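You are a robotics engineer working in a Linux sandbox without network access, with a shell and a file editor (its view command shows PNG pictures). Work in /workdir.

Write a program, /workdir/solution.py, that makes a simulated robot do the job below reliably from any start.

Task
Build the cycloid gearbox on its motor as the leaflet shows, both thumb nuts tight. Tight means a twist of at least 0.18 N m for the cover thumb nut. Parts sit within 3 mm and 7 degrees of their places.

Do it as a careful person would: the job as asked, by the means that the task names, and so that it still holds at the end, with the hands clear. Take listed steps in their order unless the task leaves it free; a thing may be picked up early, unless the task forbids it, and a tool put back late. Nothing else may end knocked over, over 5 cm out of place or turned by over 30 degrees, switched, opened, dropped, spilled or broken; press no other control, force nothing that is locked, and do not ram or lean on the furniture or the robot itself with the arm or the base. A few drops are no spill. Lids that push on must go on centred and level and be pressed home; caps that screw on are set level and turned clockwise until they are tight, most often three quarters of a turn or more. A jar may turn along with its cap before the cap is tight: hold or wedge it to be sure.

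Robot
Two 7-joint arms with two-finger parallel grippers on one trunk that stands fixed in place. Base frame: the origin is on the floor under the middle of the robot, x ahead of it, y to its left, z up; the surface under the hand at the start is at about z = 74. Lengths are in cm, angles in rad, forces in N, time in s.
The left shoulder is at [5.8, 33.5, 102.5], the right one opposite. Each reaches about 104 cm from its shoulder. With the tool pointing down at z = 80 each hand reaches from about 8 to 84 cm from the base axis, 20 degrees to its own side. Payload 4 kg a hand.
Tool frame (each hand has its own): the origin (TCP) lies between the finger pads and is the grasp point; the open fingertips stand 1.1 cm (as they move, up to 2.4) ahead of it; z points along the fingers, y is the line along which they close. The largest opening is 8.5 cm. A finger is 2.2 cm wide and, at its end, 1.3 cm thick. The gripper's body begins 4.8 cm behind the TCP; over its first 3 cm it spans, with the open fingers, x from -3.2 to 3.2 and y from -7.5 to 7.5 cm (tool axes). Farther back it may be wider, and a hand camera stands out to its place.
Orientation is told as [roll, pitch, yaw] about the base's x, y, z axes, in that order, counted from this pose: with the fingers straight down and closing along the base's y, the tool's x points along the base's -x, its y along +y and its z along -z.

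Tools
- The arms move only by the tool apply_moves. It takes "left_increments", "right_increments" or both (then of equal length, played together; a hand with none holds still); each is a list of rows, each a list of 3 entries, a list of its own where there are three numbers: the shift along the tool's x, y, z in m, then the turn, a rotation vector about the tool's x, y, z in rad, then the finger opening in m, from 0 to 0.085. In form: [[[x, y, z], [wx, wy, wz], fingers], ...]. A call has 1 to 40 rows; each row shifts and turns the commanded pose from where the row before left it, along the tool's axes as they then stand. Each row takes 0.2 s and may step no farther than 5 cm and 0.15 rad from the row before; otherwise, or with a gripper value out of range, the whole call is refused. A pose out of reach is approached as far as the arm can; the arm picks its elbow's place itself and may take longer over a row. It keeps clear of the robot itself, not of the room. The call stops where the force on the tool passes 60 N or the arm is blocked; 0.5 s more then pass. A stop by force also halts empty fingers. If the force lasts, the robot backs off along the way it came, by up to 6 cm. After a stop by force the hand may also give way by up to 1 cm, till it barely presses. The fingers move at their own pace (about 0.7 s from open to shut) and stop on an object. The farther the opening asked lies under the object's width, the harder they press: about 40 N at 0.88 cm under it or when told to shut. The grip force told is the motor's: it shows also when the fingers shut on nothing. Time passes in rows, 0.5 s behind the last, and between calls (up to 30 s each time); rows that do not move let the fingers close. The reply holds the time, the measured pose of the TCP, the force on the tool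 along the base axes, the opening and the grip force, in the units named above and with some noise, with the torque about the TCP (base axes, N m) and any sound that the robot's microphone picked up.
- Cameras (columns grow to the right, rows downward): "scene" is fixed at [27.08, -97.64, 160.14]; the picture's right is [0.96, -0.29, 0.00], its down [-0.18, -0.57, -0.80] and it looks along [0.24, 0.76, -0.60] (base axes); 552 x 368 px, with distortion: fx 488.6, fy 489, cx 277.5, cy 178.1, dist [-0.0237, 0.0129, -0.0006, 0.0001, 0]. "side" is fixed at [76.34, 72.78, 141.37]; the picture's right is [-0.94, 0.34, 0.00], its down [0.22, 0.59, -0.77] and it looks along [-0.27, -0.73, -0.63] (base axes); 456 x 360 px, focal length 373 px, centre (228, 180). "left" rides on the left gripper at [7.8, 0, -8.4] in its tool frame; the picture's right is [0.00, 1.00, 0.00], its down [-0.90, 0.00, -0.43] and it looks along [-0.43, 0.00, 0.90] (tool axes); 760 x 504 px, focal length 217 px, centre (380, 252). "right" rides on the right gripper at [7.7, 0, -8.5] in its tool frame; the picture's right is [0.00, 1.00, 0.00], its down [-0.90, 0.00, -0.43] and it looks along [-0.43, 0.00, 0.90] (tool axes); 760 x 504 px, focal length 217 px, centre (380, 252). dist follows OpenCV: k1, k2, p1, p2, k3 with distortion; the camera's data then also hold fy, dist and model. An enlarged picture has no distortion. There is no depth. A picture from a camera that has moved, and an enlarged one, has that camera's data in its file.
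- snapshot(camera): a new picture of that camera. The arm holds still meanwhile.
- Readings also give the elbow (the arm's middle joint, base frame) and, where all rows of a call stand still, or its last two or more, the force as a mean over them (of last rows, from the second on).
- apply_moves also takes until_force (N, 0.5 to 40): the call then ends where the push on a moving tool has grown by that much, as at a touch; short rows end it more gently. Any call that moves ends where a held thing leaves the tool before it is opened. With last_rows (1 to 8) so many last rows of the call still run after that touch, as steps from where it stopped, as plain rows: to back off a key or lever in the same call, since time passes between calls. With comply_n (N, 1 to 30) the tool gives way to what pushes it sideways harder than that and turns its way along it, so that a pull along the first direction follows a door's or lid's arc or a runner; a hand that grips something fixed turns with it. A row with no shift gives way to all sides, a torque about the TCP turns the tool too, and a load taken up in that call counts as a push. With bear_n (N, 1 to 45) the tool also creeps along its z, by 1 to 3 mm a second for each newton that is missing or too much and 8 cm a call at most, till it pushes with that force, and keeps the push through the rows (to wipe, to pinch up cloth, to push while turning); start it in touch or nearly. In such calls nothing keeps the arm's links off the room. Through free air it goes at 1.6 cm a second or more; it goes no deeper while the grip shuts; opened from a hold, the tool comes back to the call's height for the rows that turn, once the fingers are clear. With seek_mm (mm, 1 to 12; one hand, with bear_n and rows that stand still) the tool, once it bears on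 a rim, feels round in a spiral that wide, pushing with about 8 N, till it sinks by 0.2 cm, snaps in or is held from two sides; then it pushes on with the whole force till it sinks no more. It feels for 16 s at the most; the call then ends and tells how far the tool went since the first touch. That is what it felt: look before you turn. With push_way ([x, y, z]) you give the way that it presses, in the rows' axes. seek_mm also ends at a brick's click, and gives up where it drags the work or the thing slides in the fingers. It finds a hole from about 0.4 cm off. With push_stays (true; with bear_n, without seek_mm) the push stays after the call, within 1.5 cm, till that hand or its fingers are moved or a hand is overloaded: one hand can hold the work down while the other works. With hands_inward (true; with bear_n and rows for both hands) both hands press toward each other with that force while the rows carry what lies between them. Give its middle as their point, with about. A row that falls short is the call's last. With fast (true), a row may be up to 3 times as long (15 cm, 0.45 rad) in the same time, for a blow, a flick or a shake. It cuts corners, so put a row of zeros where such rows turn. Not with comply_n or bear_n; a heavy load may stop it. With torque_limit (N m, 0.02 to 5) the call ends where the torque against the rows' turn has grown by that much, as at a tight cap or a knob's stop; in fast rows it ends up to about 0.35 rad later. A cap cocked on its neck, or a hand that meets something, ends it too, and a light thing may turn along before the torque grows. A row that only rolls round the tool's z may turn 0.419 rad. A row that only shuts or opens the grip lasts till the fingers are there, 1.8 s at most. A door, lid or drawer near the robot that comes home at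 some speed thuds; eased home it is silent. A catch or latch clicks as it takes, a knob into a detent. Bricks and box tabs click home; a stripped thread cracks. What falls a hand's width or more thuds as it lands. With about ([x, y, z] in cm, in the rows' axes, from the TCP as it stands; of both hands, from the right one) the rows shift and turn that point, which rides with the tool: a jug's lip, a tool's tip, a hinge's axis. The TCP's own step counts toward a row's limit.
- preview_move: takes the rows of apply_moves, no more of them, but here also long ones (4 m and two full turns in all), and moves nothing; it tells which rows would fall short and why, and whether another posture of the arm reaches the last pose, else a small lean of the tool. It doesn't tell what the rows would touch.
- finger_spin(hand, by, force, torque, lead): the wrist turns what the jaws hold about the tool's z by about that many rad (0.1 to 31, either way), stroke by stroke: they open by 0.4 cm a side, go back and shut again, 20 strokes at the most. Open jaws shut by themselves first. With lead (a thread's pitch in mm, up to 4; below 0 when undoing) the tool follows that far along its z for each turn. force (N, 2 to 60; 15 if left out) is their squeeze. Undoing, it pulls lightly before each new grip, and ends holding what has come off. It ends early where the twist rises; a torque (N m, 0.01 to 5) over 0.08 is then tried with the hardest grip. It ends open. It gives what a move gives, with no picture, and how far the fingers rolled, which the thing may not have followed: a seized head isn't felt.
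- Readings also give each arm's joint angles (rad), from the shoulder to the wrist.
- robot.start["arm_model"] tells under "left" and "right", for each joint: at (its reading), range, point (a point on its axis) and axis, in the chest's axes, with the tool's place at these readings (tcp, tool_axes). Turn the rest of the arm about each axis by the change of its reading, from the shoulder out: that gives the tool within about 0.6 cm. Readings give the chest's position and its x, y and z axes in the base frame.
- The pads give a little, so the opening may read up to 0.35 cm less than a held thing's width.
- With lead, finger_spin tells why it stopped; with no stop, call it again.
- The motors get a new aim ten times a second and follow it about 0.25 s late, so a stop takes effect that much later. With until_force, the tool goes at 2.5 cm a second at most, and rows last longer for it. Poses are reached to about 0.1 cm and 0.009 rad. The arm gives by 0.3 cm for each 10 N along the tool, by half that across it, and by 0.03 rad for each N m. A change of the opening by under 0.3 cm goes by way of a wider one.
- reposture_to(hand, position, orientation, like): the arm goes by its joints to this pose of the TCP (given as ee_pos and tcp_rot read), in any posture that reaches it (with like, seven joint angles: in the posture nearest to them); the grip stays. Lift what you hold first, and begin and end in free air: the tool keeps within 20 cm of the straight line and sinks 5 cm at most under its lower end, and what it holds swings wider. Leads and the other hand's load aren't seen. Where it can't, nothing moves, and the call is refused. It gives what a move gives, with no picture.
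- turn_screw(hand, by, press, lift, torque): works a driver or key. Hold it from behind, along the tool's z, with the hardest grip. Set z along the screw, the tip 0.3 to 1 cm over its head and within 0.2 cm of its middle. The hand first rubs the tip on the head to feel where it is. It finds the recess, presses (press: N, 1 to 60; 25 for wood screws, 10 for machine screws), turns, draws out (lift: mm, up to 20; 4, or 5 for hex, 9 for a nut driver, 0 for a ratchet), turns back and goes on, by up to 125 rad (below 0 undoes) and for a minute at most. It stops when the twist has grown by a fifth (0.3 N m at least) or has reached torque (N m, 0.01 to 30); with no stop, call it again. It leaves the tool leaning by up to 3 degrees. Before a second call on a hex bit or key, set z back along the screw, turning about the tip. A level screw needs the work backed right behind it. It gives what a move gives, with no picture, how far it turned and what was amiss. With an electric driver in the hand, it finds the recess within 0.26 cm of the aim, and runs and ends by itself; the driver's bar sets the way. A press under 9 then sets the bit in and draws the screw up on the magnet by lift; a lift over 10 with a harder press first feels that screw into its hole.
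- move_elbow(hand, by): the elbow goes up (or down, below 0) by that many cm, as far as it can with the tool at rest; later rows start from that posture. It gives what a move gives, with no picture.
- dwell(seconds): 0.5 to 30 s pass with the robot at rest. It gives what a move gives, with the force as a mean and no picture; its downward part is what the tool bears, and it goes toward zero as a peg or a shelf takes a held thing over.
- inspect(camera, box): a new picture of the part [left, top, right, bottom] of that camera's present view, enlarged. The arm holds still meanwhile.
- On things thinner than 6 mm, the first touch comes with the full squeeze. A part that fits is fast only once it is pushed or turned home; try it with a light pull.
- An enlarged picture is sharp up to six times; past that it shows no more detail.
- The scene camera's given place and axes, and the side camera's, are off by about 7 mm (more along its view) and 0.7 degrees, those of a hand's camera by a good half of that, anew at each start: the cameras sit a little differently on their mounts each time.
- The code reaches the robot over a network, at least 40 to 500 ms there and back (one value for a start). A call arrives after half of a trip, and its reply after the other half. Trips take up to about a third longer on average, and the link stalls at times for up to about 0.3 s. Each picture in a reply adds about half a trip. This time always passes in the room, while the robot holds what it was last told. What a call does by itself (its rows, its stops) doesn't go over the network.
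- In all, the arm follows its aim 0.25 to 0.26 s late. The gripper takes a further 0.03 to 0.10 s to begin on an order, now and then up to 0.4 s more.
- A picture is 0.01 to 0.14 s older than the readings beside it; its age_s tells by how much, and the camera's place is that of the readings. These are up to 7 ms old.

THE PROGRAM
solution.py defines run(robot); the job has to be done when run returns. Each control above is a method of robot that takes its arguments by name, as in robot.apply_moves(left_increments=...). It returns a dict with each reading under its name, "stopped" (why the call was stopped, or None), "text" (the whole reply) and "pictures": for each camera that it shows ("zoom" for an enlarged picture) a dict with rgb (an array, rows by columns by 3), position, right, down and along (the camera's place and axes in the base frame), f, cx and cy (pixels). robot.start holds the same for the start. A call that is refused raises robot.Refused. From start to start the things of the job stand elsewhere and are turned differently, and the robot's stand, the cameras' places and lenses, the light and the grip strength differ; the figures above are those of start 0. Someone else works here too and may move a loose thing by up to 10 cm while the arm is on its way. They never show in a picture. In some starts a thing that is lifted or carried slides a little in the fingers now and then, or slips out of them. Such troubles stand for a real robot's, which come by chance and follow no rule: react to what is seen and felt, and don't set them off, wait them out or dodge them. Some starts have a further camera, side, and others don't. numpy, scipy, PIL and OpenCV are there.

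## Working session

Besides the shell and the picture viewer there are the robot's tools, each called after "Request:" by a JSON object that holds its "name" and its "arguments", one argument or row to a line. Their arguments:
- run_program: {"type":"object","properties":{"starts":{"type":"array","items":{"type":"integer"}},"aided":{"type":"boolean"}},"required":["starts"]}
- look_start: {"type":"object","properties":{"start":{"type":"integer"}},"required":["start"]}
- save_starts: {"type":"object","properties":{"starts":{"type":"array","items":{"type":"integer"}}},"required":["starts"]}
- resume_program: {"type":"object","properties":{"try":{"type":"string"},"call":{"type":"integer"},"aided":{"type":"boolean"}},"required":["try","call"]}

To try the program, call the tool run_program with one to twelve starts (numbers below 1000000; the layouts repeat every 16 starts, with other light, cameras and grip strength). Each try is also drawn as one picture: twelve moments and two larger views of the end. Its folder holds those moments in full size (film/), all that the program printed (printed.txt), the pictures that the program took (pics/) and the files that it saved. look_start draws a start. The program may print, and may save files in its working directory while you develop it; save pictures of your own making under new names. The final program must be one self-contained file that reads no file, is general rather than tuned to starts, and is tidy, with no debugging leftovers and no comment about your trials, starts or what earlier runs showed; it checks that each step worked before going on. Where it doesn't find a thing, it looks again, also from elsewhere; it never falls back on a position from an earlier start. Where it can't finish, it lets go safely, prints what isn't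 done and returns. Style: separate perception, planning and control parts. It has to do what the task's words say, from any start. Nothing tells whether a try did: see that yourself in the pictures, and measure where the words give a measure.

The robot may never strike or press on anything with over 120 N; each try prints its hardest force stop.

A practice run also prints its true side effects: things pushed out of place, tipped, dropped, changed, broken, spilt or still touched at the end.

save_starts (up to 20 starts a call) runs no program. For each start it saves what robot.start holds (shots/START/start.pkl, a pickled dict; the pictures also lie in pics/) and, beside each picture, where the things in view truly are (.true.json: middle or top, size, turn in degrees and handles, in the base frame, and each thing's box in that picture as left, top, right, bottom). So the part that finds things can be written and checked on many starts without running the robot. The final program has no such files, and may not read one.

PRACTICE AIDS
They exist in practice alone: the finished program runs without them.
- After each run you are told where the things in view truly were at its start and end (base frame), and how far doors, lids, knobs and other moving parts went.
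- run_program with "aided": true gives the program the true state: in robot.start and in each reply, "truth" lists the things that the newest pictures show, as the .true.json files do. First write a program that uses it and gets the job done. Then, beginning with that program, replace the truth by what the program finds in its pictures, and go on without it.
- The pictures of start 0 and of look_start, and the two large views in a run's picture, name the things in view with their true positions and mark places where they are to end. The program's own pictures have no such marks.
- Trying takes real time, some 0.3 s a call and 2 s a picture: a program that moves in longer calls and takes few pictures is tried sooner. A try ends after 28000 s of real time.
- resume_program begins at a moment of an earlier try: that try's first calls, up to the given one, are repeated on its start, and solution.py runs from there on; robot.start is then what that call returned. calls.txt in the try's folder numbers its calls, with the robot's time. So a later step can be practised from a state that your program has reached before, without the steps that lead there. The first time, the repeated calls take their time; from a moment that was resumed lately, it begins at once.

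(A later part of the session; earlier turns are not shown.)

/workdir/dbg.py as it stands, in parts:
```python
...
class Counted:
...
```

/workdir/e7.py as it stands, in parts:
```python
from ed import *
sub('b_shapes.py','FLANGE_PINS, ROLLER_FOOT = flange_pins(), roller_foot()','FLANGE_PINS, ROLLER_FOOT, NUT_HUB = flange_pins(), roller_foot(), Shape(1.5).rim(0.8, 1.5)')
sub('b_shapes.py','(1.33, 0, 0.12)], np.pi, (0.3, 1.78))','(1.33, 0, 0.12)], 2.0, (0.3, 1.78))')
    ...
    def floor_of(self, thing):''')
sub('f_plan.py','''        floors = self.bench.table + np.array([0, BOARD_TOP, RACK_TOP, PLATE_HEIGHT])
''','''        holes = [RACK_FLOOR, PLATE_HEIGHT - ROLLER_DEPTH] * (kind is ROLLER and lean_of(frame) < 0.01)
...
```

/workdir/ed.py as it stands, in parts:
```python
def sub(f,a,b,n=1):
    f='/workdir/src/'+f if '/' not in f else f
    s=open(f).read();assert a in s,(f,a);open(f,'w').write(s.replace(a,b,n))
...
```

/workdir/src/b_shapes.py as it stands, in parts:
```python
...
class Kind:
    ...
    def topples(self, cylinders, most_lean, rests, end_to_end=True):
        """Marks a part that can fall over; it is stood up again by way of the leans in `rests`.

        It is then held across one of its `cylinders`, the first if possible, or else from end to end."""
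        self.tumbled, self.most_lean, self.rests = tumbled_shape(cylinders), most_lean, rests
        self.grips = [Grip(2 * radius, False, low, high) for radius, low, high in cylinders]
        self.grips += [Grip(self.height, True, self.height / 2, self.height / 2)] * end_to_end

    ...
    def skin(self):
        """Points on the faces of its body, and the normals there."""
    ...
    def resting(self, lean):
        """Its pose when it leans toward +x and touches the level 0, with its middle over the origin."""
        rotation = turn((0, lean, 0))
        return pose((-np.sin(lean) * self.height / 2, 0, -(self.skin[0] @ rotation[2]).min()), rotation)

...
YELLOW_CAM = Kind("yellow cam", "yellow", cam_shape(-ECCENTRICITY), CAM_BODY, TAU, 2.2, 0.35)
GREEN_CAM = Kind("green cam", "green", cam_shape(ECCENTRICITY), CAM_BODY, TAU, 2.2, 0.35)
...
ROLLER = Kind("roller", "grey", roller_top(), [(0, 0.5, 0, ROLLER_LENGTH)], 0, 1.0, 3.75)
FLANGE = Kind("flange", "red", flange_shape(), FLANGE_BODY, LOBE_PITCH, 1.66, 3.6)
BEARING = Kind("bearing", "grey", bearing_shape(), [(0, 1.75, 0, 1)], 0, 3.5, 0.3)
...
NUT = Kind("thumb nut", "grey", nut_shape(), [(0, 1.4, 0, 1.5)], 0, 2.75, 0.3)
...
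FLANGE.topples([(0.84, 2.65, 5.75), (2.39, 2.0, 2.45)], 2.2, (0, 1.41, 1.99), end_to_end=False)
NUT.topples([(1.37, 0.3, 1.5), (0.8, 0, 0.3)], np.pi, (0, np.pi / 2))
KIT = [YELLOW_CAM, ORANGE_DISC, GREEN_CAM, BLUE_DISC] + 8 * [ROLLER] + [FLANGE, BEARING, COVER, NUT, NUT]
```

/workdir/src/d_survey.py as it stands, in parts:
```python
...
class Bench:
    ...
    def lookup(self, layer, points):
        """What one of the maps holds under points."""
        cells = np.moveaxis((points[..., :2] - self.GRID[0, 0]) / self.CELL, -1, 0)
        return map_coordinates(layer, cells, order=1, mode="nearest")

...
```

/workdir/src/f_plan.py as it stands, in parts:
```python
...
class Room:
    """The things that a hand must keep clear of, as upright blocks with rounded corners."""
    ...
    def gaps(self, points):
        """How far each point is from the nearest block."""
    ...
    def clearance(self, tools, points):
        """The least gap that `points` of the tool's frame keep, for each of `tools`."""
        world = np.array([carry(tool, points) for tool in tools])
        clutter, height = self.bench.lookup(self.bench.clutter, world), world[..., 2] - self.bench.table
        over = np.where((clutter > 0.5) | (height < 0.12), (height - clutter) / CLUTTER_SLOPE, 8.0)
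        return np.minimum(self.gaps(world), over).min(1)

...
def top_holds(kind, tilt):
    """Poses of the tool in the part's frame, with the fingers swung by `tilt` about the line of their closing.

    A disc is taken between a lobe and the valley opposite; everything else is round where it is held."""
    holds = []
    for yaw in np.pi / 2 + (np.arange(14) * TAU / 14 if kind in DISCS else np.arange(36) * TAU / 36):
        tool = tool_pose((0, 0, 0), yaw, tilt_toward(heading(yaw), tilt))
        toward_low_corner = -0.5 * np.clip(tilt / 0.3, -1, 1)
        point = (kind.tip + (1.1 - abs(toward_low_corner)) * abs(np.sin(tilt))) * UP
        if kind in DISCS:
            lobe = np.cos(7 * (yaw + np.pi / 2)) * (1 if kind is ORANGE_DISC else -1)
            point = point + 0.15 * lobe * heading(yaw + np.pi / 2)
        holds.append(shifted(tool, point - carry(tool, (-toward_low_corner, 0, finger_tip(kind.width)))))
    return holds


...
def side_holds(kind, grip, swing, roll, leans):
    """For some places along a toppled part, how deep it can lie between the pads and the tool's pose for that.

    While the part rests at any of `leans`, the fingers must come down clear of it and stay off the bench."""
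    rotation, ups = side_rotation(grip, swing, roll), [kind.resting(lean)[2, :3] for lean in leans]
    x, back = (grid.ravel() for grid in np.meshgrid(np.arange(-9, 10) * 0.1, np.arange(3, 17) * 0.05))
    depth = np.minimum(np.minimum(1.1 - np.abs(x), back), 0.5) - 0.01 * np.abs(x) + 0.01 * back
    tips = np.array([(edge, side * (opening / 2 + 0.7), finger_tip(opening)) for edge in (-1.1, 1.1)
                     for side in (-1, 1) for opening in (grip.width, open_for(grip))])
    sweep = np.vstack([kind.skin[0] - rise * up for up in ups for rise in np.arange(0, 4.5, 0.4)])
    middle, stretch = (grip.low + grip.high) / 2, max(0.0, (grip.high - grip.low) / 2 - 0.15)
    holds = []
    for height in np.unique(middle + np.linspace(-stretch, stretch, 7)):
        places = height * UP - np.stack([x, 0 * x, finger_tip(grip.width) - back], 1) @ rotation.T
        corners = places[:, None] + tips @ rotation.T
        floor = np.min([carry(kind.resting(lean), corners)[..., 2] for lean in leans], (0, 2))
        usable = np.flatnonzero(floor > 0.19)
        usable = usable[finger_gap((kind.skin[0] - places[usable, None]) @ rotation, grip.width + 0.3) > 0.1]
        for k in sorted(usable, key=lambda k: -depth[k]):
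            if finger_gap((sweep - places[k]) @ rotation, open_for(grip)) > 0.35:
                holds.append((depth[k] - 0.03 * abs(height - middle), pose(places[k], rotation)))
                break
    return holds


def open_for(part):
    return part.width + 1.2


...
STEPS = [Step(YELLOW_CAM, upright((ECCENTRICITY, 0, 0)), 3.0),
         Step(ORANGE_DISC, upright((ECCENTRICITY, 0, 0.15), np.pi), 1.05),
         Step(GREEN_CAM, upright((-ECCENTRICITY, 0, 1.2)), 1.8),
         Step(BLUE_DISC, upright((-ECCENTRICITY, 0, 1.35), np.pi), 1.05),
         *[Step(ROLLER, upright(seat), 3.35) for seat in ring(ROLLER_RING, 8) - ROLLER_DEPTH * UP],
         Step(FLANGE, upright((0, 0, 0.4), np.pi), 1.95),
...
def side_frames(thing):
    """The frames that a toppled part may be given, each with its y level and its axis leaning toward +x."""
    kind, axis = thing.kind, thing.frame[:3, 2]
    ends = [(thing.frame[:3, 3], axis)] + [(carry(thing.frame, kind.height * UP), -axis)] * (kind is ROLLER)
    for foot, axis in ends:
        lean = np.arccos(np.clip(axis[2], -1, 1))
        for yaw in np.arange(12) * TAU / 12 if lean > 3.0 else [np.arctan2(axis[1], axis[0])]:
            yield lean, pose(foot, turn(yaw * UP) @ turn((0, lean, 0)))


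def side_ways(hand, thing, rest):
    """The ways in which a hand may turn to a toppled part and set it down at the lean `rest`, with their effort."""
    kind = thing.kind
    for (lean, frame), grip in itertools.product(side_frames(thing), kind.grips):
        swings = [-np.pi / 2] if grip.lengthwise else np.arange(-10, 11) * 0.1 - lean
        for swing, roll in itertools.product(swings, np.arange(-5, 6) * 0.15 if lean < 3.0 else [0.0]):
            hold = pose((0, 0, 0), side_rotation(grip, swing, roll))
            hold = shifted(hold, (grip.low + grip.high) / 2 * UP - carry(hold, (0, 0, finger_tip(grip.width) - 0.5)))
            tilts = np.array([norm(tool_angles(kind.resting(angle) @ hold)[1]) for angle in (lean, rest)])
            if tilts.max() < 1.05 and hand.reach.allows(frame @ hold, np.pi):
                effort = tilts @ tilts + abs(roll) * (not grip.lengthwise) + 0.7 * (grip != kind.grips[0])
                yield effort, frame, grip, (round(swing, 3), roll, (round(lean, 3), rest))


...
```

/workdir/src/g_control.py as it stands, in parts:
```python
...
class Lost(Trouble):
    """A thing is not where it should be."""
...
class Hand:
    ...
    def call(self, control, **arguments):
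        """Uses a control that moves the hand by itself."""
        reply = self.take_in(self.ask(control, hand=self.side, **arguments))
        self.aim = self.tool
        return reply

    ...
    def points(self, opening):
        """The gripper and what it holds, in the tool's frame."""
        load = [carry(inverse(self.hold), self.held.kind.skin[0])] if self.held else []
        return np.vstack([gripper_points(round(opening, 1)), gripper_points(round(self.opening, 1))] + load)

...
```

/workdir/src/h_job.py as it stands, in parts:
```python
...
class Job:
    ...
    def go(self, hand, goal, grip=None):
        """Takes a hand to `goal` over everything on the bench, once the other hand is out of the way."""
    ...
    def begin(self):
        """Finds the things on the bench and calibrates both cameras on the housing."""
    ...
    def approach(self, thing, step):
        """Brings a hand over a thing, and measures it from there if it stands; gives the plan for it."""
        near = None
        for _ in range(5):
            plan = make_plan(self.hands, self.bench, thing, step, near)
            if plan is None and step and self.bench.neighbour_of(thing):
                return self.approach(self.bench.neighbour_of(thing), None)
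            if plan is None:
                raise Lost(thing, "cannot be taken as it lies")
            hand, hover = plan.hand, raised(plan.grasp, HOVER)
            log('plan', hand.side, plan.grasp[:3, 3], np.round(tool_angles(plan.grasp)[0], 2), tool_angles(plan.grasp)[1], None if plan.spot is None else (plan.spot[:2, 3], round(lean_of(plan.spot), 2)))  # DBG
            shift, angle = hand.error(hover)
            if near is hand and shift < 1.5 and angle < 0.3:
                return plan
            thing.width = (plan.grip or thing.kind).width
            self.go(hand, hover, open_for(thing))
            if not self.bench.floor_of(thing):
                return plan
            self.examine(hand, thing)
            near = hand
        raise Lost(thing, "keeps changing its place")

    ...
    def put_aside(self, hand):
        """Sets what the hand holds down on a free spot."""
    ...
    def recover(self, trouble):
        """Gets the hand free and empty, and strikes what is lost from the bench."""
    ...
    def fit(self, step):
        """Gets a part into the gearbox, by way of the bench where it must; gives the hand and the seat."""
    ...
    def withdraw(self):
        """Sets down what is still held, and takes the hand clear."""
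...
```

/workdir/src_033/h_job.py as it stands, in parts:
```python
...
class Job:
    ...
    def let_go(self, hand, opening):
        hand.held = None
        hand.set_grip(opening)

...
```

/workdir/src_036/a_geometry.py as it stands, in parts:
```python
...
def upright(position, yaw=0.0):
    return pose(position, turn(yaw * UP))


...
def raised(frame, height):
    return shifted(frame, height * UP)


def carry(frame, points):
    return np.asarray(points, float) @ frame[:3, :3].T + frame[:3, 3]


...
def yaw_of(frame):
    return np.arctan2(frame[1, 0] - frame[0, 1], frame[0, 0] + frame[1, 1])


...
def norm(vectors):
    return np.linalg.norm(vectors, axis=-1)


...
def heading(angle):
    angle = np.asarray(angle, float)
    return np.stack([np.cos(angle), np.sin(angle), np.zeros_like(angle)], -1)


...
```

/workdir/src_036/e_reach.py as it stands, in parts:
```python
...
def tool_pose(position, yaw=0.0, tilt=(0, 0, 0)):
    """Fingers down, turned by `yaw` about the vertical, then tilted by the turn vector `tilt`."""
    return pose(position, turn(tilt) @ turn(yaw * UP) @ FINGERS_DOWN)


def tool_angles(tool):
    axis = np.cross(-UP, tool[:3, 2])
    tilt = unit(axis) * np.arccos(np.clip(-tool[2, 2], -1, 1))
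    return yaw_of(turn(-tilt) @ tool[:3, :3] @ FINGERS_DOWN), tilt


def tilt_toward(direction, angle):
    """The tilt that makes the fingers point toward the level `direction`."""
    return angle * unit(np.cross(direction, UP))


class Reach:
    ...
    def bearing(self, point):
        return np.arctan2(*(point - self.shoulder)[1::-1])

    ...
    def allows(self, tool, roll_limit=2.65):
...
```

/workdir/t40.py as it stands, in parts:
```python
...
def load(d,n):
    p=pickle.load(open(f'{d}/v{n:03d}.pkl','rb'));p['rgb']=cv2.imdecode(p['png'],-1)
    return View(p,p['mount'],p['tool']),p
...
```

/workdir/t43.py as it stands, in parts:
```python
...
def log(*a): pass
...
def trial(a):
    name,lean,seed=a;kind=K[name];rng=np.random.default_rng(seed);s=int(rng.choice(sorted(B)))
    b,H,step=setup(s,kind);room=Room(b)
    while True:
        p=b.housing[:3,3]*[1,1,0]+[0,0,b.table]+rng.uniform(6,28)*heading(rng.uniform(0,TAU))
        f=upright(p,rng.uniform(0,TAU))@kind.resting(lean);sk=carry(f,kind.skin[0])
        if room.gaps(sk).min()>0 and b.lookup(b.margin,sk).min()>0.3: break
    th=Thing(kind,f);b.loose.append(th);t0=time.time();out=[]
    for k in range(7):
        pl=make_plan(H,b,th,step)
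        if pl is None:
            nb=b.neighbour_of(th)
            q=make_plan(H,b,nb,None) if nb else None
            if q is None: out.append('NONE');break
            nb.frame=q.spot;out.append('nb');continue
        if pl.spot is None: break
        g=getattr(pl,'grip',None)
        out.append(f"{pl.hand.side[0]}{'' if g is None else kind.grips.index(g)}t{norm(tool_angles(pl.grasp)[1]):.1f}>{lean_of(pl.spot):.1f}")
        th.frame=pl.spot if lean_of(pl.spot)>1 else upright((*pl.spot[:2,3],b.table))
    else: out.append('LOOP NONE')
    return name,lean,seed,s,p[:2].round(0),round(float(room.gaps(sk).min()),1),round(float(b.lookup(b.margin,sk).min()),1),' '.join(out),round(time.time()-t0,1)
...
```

```bash
cd /workdir && python3 - <<'EOF'
from ed import *
sub('b_shapes.py','''NUT.topples(''','''BEARING.topples([(1.75, 0, 1)], np.pi / 2, (0.2, np.pi / 2))
BEARING.tumbled.loops += BEARING.shape.loops[1:]
NUT.topples(''')
sub('f_plan.py','''-axis)] * (kind is ROLLER)''','''-axis)] * (kind in (ROLLER, BEARING))''')
sub('f_plan.py','''    holds = []
    for height in np.unique(middle + np.linspace(-stretch, stretch, 7)):
''','''    bands, holds = (x < -0.75, np.abs(x) < 0.75, x > 0.75) if grip.lengthwise else [x < 1], []
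    for height, band in itertools.product(np.unique(middle + np.linspace(-stretch, stretch, 7)), bands):
''')
sub('f_plan.py','usable = np.flatnonzero(floor > 0.19)','usable = np.flatnonzero(band & (floor > 0.19))')
sub('f_plan.py','''            tilts = np.array([norm(tool_angles(kind.resting(angle) @ hold)[1]) for angle in (lean, rest)])
''','''            tilts = np.arccos(np.clip(-ups @ hold[:3, 2], -1, 1))
''')
sub('f_plan.py','''        swings = [-np.pi / 2] if grip''','''        ups = np.array([kind.resting(angle)[2, :3] for angle in (lean, rest)])
        swings = [-np.pi / 2] if grip''')
s=open('t43.py').read()
s=s.replace("        if room.gaps(sk).min()>0 and","""        if os.environ.get('EDGE'):
            fr,L,W=[(b.housing,8.6,6.1),(b.rack,8.6,4.6)][int(rng.random()<.3)];sd=rng.integers(4);n=heading(yaw_of(fr)+sd*np.pi/2);t=heading(yaw_of(fr)+sd*np.pi/2+np.pi/2)
            yaw=np.arctan2(t[1],t[0])+np.pi*rng.integers(2)+(0 if kind is ROLLER else rng.normal()*.5)
            p=fr[:3,3]*[1,1,0]+[0,0,b.table]+n*(L,W)[sd%2]+t*rng.uniform(-1,1)*(W,L)[sd%2]
            for _ in range(200):
                f=upright(p,yaw)@kind.resting(lean);sk=carry(f,kind.skin[0])
                if room.gaps(sk).min()>-0.08: break
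                p=p+0.03*n
            if b.lookup(b.margin,sk).min()>0.3: break
        if room.gaps(sk).min()>0 and""")
open('t43.py','w').write(s)
EOF
cat > probe_drop.py <<'EOF'
def _stand(job,step):
    """runs fit, but ends with the part in hand instead of putting it in"""
    Job.put_in=lambda self,hand,step: None
    return job.fit(step)[0]
def _drops(robot):
    job=Job(robot);job.begin();b=job.bench
    rng=np.random.default_rng(int(abs(b.housing[0,3]*1000+b.housing[1,3]*7777))%100000)
    S={s.kind:s for s in STEPS};gone=set()
    order=[GREEN_CAM,FLANGE,YELLOW_CAM,BEARING,GREEN_CAM,FLANGE,NUT,YELLOW_CAM,BEARING,FLANGE,ROLLER,GREEN_CAM,FLANGE,YELLOW_CAM]
    for n,kind in enumerate(order):
        if kind in gone: continue
        try:
            hand=_stand(job,S[kind]);thing=hand.held
            for _ in range(200):
                p=np.array([rng.uniform(62,82),b.housing[1,3]+rng.uniform(-25,30),b.table+rng.uniform(5,9)])
                tilt=rng.uniform(.8,1.05) if kind is not FLANGE else rng.uniform(.5,1.0)
                be=hand.reach.bearing(p);tool=tool_pose(p,be+3*hand.reach.sign+rng.uniform(-1,1),tilt_toward(heading(be+rng.uniform(-.8,.8)),tilt))
                if hand.reach.allows(tool) and hand.reach.allows(raised(tool,4)) and Room(b,thing).clearance([tool],hand.points(8.5))[0]>1 and b.lookup(b.margin,p[None])[0]>9: break
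            job.go(hand,tool)
            log('== DROP',n,kind.name,p,round(tilt,2))
            thing.frame=hand.part;hand.let_go(open_for(thing)+1);hand.call('dwell',seconds=3)
            job.recover(Lost(thing,'was dropped'))
            hand=_stand(job,S[kind]);log('== RECOVERED',n,kind.name)
            job.put_aside(hand)
        except (Trouble,Unfinished) as t:
            log('== FAILED',n,kind.name,t);gone.add(kind)
            try: job.withdraw()
            except Exception as e: log(e)
def run(robot):
    try: _drops(Counted(robot))
    except Exception:
        import traceback;log(traceback.format_exc());raise
EOF
sed -i "s/log('plan', hand.side, /log('plan', hand.side, plan.grip and tuple(plan.grip)[:2], /" src/h_job.py
time EDGE=1 timeout 560 python3 t43.py src 14 0 2 3 7; python3 -c "
import pickle
for r in pickle.load(open('t43.pkl','rb')):
    if 'NONE' in r[7] or r[0]=='bearing': print(r)"
```

```text
green cam 1.78 fail 0 of 14 steps 2.0 tmax 19.3
flange 1.99 fail 0 of 14 steps 1.57 tmax 46.7
roller 1.57 fail 2 of 14 steps 1.86 tmax 13.3
bearing 1.57 fail 0 of 14 steps 1.43 tmax 24.2
('roller', 1.5707963267948966, 1, 7, array([ 73., -25.]), -0.1, 19.9, 'NONE', 3.2)
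('roller', 1.5707963267948966, 9, 6, array([70., -4.]), -0.1, 21.4, 'NONE', 4.6)
('bearing', 1.5707963267948966, 0, 13, array([66., -6.]), -0.1, 20.2, 'r1t0.2>1.6 r0t0.7>0.2', 24.2)
('bearing', 1.5707963267948966, 1, 7, array([ 68., -26.]), -0.1, 16.2, 'r1t0.2>1.6 r0t0.7>0.2', 21.7)
('bearing', 1.5707963267948966, 2, 13, array([56., 12.]), -0.1, 9.8, 'l0t0.6>0.2', 11.9)
('bearing', 1.5707963267948966, 3, 12, array([ 54., -46.]), -0.1, 7.2, 'r0t0.5>0.2', 2.7)
('bearing', 1.5707963267948966, 4, 11, array([ 66., -12.]), -0.1, 18.3, 'r0t0.3>1.6 r0t0.7>0.2', 16.0)
('bearing', 1.5707963267948966, 5, 10, array([ 59., -42.]), -0.1, 17.7, 'r0t0.3>1.6 r0t0.7>0.2', 6.0)
('bearing', 1.5707963267948966, 6, 7, array([ 67., -26.]), -0.1, 14.9, 'r0t0.6>0.2', 2.1)
('bearing', 1.5707963267948966, 7, 15, array([ 67., -11.]), -0.1, 17.0, 'r0t0.2>1.6 r0t0.7>0.2', 17.9)
('bearing', 1.5707963267948966, 8, 11, array([52., -4.]), -0.1, 9.3, 'r0t0.7>0.2', 5.4)
('bearing', 1.5707963267948966, 9, 6, array([70., -3.]), -0.1, 19.7, 'l0t0.6>0.2', 3.4)
('bearing', 1.5707963267948966, 10, 12, array([ 70., -11.]), -0.1, 15.7, 'r1t0.0>1.6 l0t0.7>0.2', 20.3)
('bearing', 1.5707963267948966, 11, 2, array([ 63., -34.]), -0.1, 16.6, 'r0t0.7>0.2', 9.9)
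('bearing', 1.5707963267948966, 12, 9, array([56., -5.]), -0.1, 9.3, 'l0t0.9>0.2', 4.5)
('bearing', 1.5707963267948966, 13, 14, array([ 61., -50.]), -0.1, 19.0, 'r0t0.4>0.2', 1.6)
real	4m32.409s
user	8m51.178s
sys	0m2.840s
```

```bash
cd /workdir && ls && wc -l src/*.py && cat mk.sh final.sh && cat probe_drop.py
```

```text
__pycache__
an1.py
an2.py
an3.py
an4.py
an5.py
an6.py
an7.py
an8.py
benches.pkl
cal0.npy
cal1.npy
dbg.py
dev.py
e1.py
e2.py
e3.py
e4.py
e5.py
e6.py
e7.py
ed.py
final.sh
fitdim.py
geo.py
holds.py
lg.sh
lib0.py
m.png
m45.png
mk.sh
mont.py
mos.py
pics
probe.py
probe_cam.py
probe_drop.py
probe_lat.py
probe_map.py
probe_nut.py
probe_play.py
probe_twist.py
probe_undo.py
runs
shots
show.py
show2.py
solution.py
src
src_027
src_028
src_029
src_031
src_033
src_035
src_036
start0
t1.py
t10.py
t11.py
t12.py
t13.py
t14.py
t15.py
t16.py
t17.py
t18.py
t19.py
t2.py
t20.py
t21.py
t22.py
t23.py
t24.py
t25.py
t26.py
t27.py
t28.py
t29.py
t3.py
t30.py
t31.py
t32.py
t33.py
t34.py
t35.py
t36.py
t37.py
t38.py
t39.py
t4.py
t40.py
t41.py
t42.py
t43.pkl
t43.py
t44.py
t5.py
t6.py
t7.py
t8.py
t9.py
v
    94 src/a_geometry.py
   271 src/b_shapes.py
   343 src/c_vision.py
   310 src/d_survey.py
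    87 src/e_reach.py
   397 src/f_plan.py
   272 src/g_control.py
   361 src/h_job.py
  2135 total
#!/bin/bash
cat src/[a-h]_*.py dbg.py ${1:-probe.py} > solution.py; python3 -m py_compile solution.py && python3 -m pyflakes solution.py 2>/dev/null | head
#!/bin/bash
cat src/[a-h]_*.py | grep -v '# DBG$' | python3 -c "import sys;sys.stdout.write(sys.stdin.read().rstrip()+'\n')" > solution.py
python3 -m py_compile solution.py; python3 -m pyflakes solution.py; awk 'length>120{print FILENAME": "FNR": "length}' solution.py; grep -n 'log(\|dbg\|DBG\|_time' solution.py
def _stand(job,step):
    """runs fit, but ends with the part in hand instead of putting it in"""
    Job.put_in=lambda self,hand,step: None
    return job.fit(step)[0]
def _drops(robot):
    job=Job(robot);job.begin();b=job.bench
    rng=np.random.default_rng(int(abs(b.housing[0,3]*1000+b.housing[1,3]*7777))%100000)
    S={s.kind:s for s in STEPS};gone=set()
    order=[GREEN_CAM,FLANGE,YELLOW_CAM,BEARING,GREEN_CAM,FLANGE,NUT,YELLOW_CAM,BEARING,FLANGE,ROLLER,GREEN_CAM,FLANGE,YELLOW_CAM]
    for n,kind in enumerate(order):
        if kind in gone: continue
        try:
            hand=_stand(job,S[kind]);thing=hand.held
            for _ in range(200):
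                p=np.array([rng.uniform(62,82),b.housing[1,3]+rng.uniform(-25,30),b.table+rng.uniform(5,9)])
                tilt=rng.uniform(.8,1.05) if kind is not FLANGE else rng.uniform(.5,1.0)
                be=hand.reach.bearing(p);tool=tool_pose(p,be+3*hand.reach.sign+rng.uniform(-1,1),tilt_toward(heading(be+rng.uniform(-.8,.8)),tilt))
                if hand.reach.allows(tool) and hand.reach.allows(raised(tool,4)) and Room(b,thing).clearance([tool],hand.points(8.5))[0]>1 and b.lookup(b.margin,p[None])[0]>9: break
            job.go(hand,tool)
            log('== DROP',n,kind.name,p,round(tilt,2))
            thing.frame=hand.part;hand.let_go(open_for(thing)+1);hand.call('dwell',seconds=3)
            job.recover(Lost(thing,'was dropped'))
            hand=_stand(job,S[kind]);log('== RECOVERED',n,kind.name)
            job.put_aside(hand)
        except (Trouble,Unfinished) as t:
            log('== FAILED',n,kind.name,t);gone.add(kind)
            try: job.withdraw()
            except Exception as e: log(e)
def run(robot):
    try: _drops(Counted(robot))
    except Exception:
        import traceback;log(traceback.format_exc());raise
```

```bash
cd /workdir && cat src/a_geometry.py src/b_shapes.py
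```

```text
"""Builds the cycloid gearbox on its motor, in the order of the leaflet.

Lengths are in cm, angles in rad, forces in N. A pose is a 4 x 4 matrix in the base frame.
The file's parts are geometry, the kit's shapes, perception, planning, control and the job itself.
"""
import collections
import functools
import itertools

import cv2
import numpy as np
from scipy.ndimage import map_coordinates
from scipy.optimize import least_squares
from scipy.spatial.transform import Rotation

# ======================================================================================
# Geometry
# ======================================================================================

TAU = 2 * np.pi
UP = np.array([0.0, 0.0, 1.0])
FINGERS_DOWN = np.diag([-1.0, 1.0, -1.0])


def pose(position=(0, 0, 0), rotation=np.eye(3)):
    matrix = np.eye(4)
    matrix[:3, :3] = rotation
    matrix[:3, 3] = position
    return matrix


def turn(vector):
    return Rotation.from_rotvec(vector).as_matrix()


def turn_vector(rotation):
    return Rotation.from_matrix(rotation).as_rotvec()


def upright(position, yaw=0.0):
    return pose(position, turn(yaw * UP))


def shifted(frame, shift):
    return pose(frame[:3, 3] + shift, frame[:3, :3])


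def raised(frame, height):
    return shifted(frame, height * UP)


def carry(frame, points):
    return np.asarray(points, float) @ frame[:3, :3].T + frame[:3, 3]


def inverse(frame):
    return np.linalg.inv(frame)


def yaw_of(frame):
    return np.arctan2(frame[1, 0] - frame[0, 1], frame[0, 0] + frame[1, 1])


def lean_of(frame):
    return np.arccos(np.clip(frame[2, 2], -1, 1))


def wrap(angle, period=TAU):
    return (angle + period / 2) % period - period / 2


def norm(vectors):
    return np.linalg.norm(vectors, axis=-1)


def unit(vectors):
    vectors = np.asarray(vectors, float)
    return vectors / np.maximum(norm(vectors), 1e-12)[..., None]


def distance(one, other):
    """How far two poses lie apart, seen from above."""
    return norm(one[:2, 3] - other[:2, 3])


def heading(angle):
    angle = np.asarray(angle, float)
    return np.stack([np.cos(angle), np.sin(angle), np.zeros_like(angle)], -1)


def ring(radius, count, phase=0.0):
    return radius * heading(phase + np.arange(count) * TAU / count)


# ======================================================================================
# The kit: sizes and shapes. A part's frame lies under its middle, z up.
# ======================================================================================

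TABLE_HEIGHT = 74.0
ECCENTRICITY = 0.2
LOBE_PITCH = TAU / 7
ROLLER_RING = 3.3
PIN_RING = 1.84
POST_OFFSET = 6.4
PLATE_HEIGHT = 6.2
POST_TOP = 3.75
STUD_TOP = 5.35
SHAFT_TOP = 3.0
ROLLER_LENGTH = 4.6
ROLLER_DEPTH = 1.0
BOARD_TOP = 0.8
RACK_TOP = 1.8
RACK_FLOOR = 0.6
RACK_SLOTS = np.array([[x, y, RACK_FLOOR] for x in (-6.3, -2.1, 2.1, 6.3) for y in (-2.5, 2.5)])


def finger_tip(opening):
    """How far the fingertips stand ahead of the TCP."""
    return np.sqrt(5.7 ** 2 - (opening / 2 - 0.55) ** 2) - 3.3


class Shape:
    """The edges by which a thing is recognised, and the cylinders of it that hide edges."""

    def __init__(self, middle):
        self.middle = np.array([0, 0, middle], float)
        self.loops, self.shafts, self.solids = [], [], []

    def loop(self, points, outward, slopes=(0, 90), polar=0, skyline=False):
        """A level edge between two faces that slope toward `outward` by `slopes` degrees.

        `polar` is 1 where the outward side is the brighter one, -1 where it is the darker.
        A `skyline` edge counts only where it stands against the background."""
        faces = [np.sin(a) * outward + np.cos(a) * UP for a in np.radians(slopes)]
        self.loops.append((points, outward, faces, polar, skyline))
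        return self

    def rim(self, radius, height, slopes=(0, 90), polar=0, at=(0, 0), count=None, skyline=False):
        outward = ring(1.0, count or int(np.clip(40 * radius, 16, 64)))
        return self.loop(radius * outward + [at[0], at[1], height], outward, slopes, polar, skyline)

    def hole(self, radius, height, polar=1, at=(0, 0), count=None):
        return self.rim(radius, height, (0, -90), polar, at, count)

    def contour(self, points, height, slopes=(0, 90), polar=0):
        """A closed edge through `points`, which run anticlockwise."""
        along = unit(np.roll(points, -1, 0) - np.roll(points, 1, 0))
        return self.loop(points + height * UP, np.cross(along, UP), slopes, polar)

    def solid(self, radius, low, high, at=(0, 0)):
        self.solids.append((np.array(at[:2], float), radius, low, high))
        return self

    def shaft(self, radius, low, high, at=(0, 0), count=10):
        """A cylinder that is recognised by its two sides."""
        self.shafts.append((np.array([at[0], at[1], 0.0]), radius, np.linspace(low, high, count)))
        return self

    def hides(self, points, eye):
        hidden = np.zeros(len(points), bool)
        rays = eye - points
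        for at, radius, low, high in self.solids:
            rise = np.where(np.abs(rays[:, 2]) < 1e-6, 1e-6, rays[:, 2])
            ends = np.sort(np.clip((np.array([low + 0.02, high - 0.02]) - points[:, 2:]) / rise[:, None], 0, 1))
            start, run = points[:, :2] - at, rays[:, :2]
            nearest = np.clip(-np.sum(start * run, 1) / np.maximum(np.sum(run * run, 1), 1e-9), *ends.T)
            hidden |= (ends[:, 1] > ends[:, 0]) & (norm(start + nearest[:, None] * run) < radius - 0.02)
        return hidden

    def edges_from(self, eye):
        """The points, tangents, outward sides and polarities of the edges that face `eye`."""
        found = []
        for points, outward, faces, polar, skyline in self.loops:
            facing = np.sum(np.array(faces) * unit(eye - points), -1)
            seen = (facing.max(0) > 0.08) & ((facing.min(0) < 0.05) | (not skyline))
            found.append((points[seen], np.cross(UP, outward[seen]), outward[seen], np.full(seen.sum(), polar)))
        for at, radius, heights in self.shafts:
            offset = (eye - at)[:2]
            half = np.arccos(min(1.0, radius / max(norm(offset), 1e-6)))
            outward = np.repeat(heading(np.arctan2(offset[1], offset[0]) + np.array([-half, half])), len(heights), 0)
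            points = at + radius * outward + np.tile(heights, 2)[:, None] * UP
            found.append((points, np.tile(UP, (len(points), 1)), outward, np.zeros(len(points), int)))
        columns = [np.concatenate(column) for column in zip(*found)]
        seen = ~self.hides(columns[0], eye)
        return [column[seen] for column in columns]


def cam_shape(bore):
    """The flat of the bore, and the black mark beside it, lie toward +x."""
    shape = Shape(1.2).solid(1.1, 0, 1.1)
    shape.rim(0.985, 1.2, (0, 45)).rim(1.1, 1.06, (45, 90)).rim(1.33, 0.1, (0, 90))
    arc = heading(np.linspace(0.9, TAU - 0.9, 20))
    shape.loop(0.47 * arc + [bore, 0, 1.2], arc, (0, -90), 0)
    mark = np.array([1.06 * bore + 0.54, 0, 1.21])
    for outward, half, across, count in ((0, 0.09, 0.2, 12), (np.pi, 0.09, 0.2, 12),
                                         (np.pi / 2, 0.24, 0.04, 4), (-np.pi / 2, 0.24, 0.04, 4)):
        line = np.linspace(-across, across, count)[:, None] * heading(outward + np.pi / 2)
        shape.loop(mark + half * heading(outward) + line, np.tile(heading(outward), (count, 1)), (0, 0), 1)
    return shape


def disc_shape(lobe_at_hole):
    """One of the seven holes lies toward +x."""
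    angles = np.arange(126) * TAU / 126
    sign = 1 if lobe_at_hole else -1
    path = ROLLER_RING * heading(angles) + sign * ECCENTRICITY * heading(8 * angles)
    along = unit(np.roll(path, -1, 0) - np.roll(path, 1, 0))
    shape = Shape(1.0).contour(path - 0.545 * np.cross(along, UP), 1.0).hole(1.13, 1.0, 0)
    for at in ring(PIN_RING, 7):
        shape.hole(0.45, 1.0, 0, at)
    return shape


def rhombus(end, side):
    """The outline of the housing's plate and of the cover: long along x."""
    slope = np.arccos((side - end) / POST_OFFSET)
    tip = np.array([POST_OFFSET, 0, 0])
    quarter = np.vstack([tip + end * heading(np.linspace(0, slope, 5)[:-1] + slope / 8),
                         np.linspace(tip + end * heading(slope), side * heading(slope), 14)[1:-1],
                         side * heading(np.linspace(slope, np.pi / 2, 8)[:-1])])
    half = np.vstack([quarter, quarter[::-1] * [-1, 1, 1]])
    return np.vstack([half, -half])


def housing_shape(outline=False):
    """Its frame lies on the plate at the motor's shaft; x points along the posts, as the shaft's flat does."""
    shape = Shape(0.0).solid(0.45, 0, SHAFT_TOP)
    if outline:
        shape.contour(rhombus(1.2, 4.3), 0.0)
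    for at in ring(ROLLER_RING, 8):
        shape.hole(0.53, 0.0, 1, at, 24)
    for side in (-1, 1):
        shape.solid(0.85, 0, POST_TOP, (side * POST_OFFSET, 0)).solid(0.35, 0, STUD_TOP, (side * POST_OFFSET, 0))
    return shape


def shaft_back():
    """The arc of the shaft's end that lies opposite its flat."""
    outward = heading(np.pi + np.linspace(-0.5, 0.5, 12))
    return Shape(SHAFT_TOP).loop(0.38 * outward + 2.9 * UP, outward)


def cover_shape():
    shape = Shape(0.7).solid(2.2, 0, 1.8).contour(rhombus(1.2, 4.3), 0.7).rim(2.2, 1.8).hole(1.28, 1.8, 0)
    for side in (-1, 1):
        shape.hole(0.34, 0.7, 0, (side * POST_OFFSET, 0), 24)
    return shape


def flange_shape():
    shape = Shape(2.45).solid(2.39, 2.0, 2.45).solid(0.83, 2.45, 5.65).shaft(0.84, 3.0, 5.5)
    shape.rim(2.39, 2.45).rim(2.39, 2.02, (90, 180)).rim(1.08, 2.65, (0, 90))
    return shape.rim(0.83, 5.66, (45, 90), count=64, skyline=True).rim(0.7, 5.8, (0, 45), count=64, skyline=True)


def flange_pins():
    """One of the seven pins lies toward +x; from above, only the tips of the nearest ones show."""
    shape = Shape(1.0).solid(2.45, 1.95, 2.5)
    for at in ring(PIN_RING, 7):
        shape.shaft(0.2, 0.15, 1.9, at, 36).rim(0.19, 0.08, (90, 150), at=at, count=24).solid(0.19, 0.1, 2.0, at)
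    return shape


def bearing_shape():
    return Shape(1.0).rim(1.75, 1.0).rim(1.48, 1.0, (0, 0), 1).rim(1.13, 1.0, (0, 0), -1).hole(0.87, 1.0, 0)


def nut_shape():
    return Shape(1.5).rim(1.36, 1.5).rim(0.47, 1.52, (0, 0), -1, count=32).hole(0.32, 1.48, 1, count=24)


def roller_top():
    return Shape(ROLLER_LENGTH).solid(0.5, 0.3, 4.3).rim(0.375, ROLLER_LENGTH, (0, 45), count=32)


def roller_foot():
    return Shape(0.0).solid(0.45, 0.12, 4.5).rim(0.45, 0.12, (90, 135), count=64)


def tumbled_shape(cylinders):
    """The edges of a stack of cylinders (radius, low, high) that may lie any way up."""
    shape = Shape(max(high for _, _, high in cylinders) / 2)
    for radius, low, high in cylinders:
        shape.solid(radius, low, high).rim(radius, high).rim(radius, low, (90, 180))
        if high - low > 0.6:
            shape.shaft(radius, low + 0.15, high - 0.15, count=int(6 * (high - low)))
    return shape


Grip = collections.namedtuple("Grip", "width lengthwise low high")


class Kind:
    """A sort of part. `body` lists its cylinders as (x, radius, low, high); it looks the same after a
    turn by `period`. The fingers take it by its `width`, with their tips `tip` over its foot."""

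    def __init__(self, name, colour, shape, body, period, width, tip):
        self.name, self.colour, self.shape, self.body = name, colour, shape, body
        self.period, self.width, self.tip = period, width, tip
        self.height = max(high for _, _, _, high in body)
        self.radius = max(abs(x) + radius for x, radius, _, _ in body)
        self.tumbled, self.most_lean, self.rests, self.grips = shape, 0.8, (), []

    def topples(self, cylinders, most_lean, rests, end_to_end=True):
        """Marks a part that can fall over; it is stood up again by way of the leans in `rests`.

        It is then held across one of its `cylinders`, the first if possible, or else from end to end."""
        self.tumbled, self.most_lean, self.rests = tumbled_shape(cylinders), most_lean, rests
        self.grips = [Grip(2 * radius, False, low, high) for radius, low, high in cylinders]
        self.grips += [Grip(self.height, True, self.height / 2, self.height / 2)] * end_to_end

    def skin(self):
        """Points on the faces of its body, and the normals there."""
        points, normals, outward = [], [], ring(1.0, 16)
        for x, radius, low, high in self.body:
            points += [0.7 * radius * outward + (x, 0, z) for z in (low, high)]
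            points += [radius * outward + (x, 0, z) for z in np.linspace(low, high, 5)]
            normals += [np.tile(-UP, (16, 1)), np.tile(UP, (16, 1))] + 5 * [outward]
        return np.vstack(points), np.vstack(normals)

    def surround(self, border):
        """Points that enclose it, in its frame."""
        return np.vstack([ring(self.radius + border, 12) + z * UP for z in (0, self.height)])

    def resting(self, lean):
        """Its pose when it leans toward +x and touches the level 0, with its middle over the origin."""
        rotation = turn((0, lean, 0))
        return pose((-np.sin(lean) * self.height / 2, 0, -(self.skin[0] @ rotation[2]).min()), rotation)

    def yaws(self, step):
        """Turns that cover all ways in which it can stand."""
        return np.linspace(0, self.period, max(1, int(round(self.period / step))), endpoint=False)


def rhombus_body(low, high):
    return [(x, 4.3 - 3.1 * abs(x) / POST_OFFSET, low, high) for x in np.linspace(-POST_OFFSET, POST_OFFSET, 7)]


CAM_BODY = [(0, 1.1, 0, 1.2), (0, 1.3, 0, 0.15)]
FLANGE_BODY = [(0, 2.05, 0, 2.0), (0, 2.4, 2.0, 2.45), (0, 0.85, 2.45, 5.8)]
YELLOW_CAM = Kind("yellow cam", "yellow", cam_shape(-ECCENTRICITY), CAM_BODY, TAU, 2.2, 0.35)
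GREEN_CAM = Kind("green cam", "green", cam_shape(ECCENTRICITY), CAM_BODY, TAU, 2.2, 0.35)
ORANGE_DISC = Kind("orange disc", "orange", disc_shape(True), [(0, 2.95, 0, 1)], LOBE_PITCH, 5.6, 0.25)
BLUE_DISC = Kind("blue disc", "blue", disc_shape(False), [(0, 2.95, 0, 1)], LOBE_PITCH, 5.6, 0.25)
ROLLER = Kind("roller", "grey", roller_top(), [(0, 0.5, 0, ROLLER_LENGTH)], 0, 1.0, 3.75)
FLANGE = Kind("flange", "red", flange_shape(), FLANGE_BODY, LOBE_PITCH, 1.66, 3.6)
BEARING = Kind("bearing", "grey", bearing_shape(), [(0, 1.75, 0, 1)], 0, 3.5, 0.3)
COVER = Kind("cover", "grey", cover_shape(), rhombus_body(0, 0.7) + [(0, 2.2, 0.7, 1.8)], np.pi, 4.35, 1.0)
NUT = Kind("thumb nut", "grey", nut_shape(), [(0, 1.4, 0, 1.5)], 0, 2.75, 0.3)
HOUSING = Kind("housing", "grey", housing_shape(True), rhombus_body(-PLATE_HEIGHT, 0) + [(0, 0.4, 0, SHAFT_TOP)]
               + [(x, radius, 0, top) for x in (-POST_OFFSET, POST_OFFSET)
                  for radius, top in ((0.8, POST_TOP), (0.5, STUD_TOP))], np.pi, 0, 0)
FLANGE_PINS, ROLLER_FOOT, SHAFT_BACK, NUT_HUB = flange_pins(), roller_foot(), shaft_back(), Shape(1.5).rim(0.8, 1.5)
CAMS, DISCS = (YELLOW_CAM, GREEN_CAM), (ORANGE_DISC, BLUE_DISC)
for cam in CAMS:
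    cam.topples([(1.1, 0.12, 1.17), (1.33, 0, 0.12)], np.pi, (0.3, 1.78))
ROLLER.topples([(0.5, 0.04, ROLLER_LENGTH - 0.04)], np.pi / 2, (0, np.pi / 2))
FLANGE.topples([(0.84, 2.65, 5.75), (2.39, 2.0, 2.45)], 2.2, (0, 1.41, 1.99), end_to_end=False)
BEARING.topples([(1.75, 0, 1)], np.pi / 2, (0.2, np.pi / 2))
BEARING.tumbled.loops += BEARING.shape.loops[1:]
NUT.topples([(1.37, 0.3, 1.5), (0.8, 0, 0.3)], np.pi, (0, np.pi / 2))
KIT = [YELLOW_CAM, ORANGE_DISC, GREEN_CAM, BLUE_DISC] + 8 * [ROLLER] + [FLANGE, BEARING, COVER, NUT, NUT]
```

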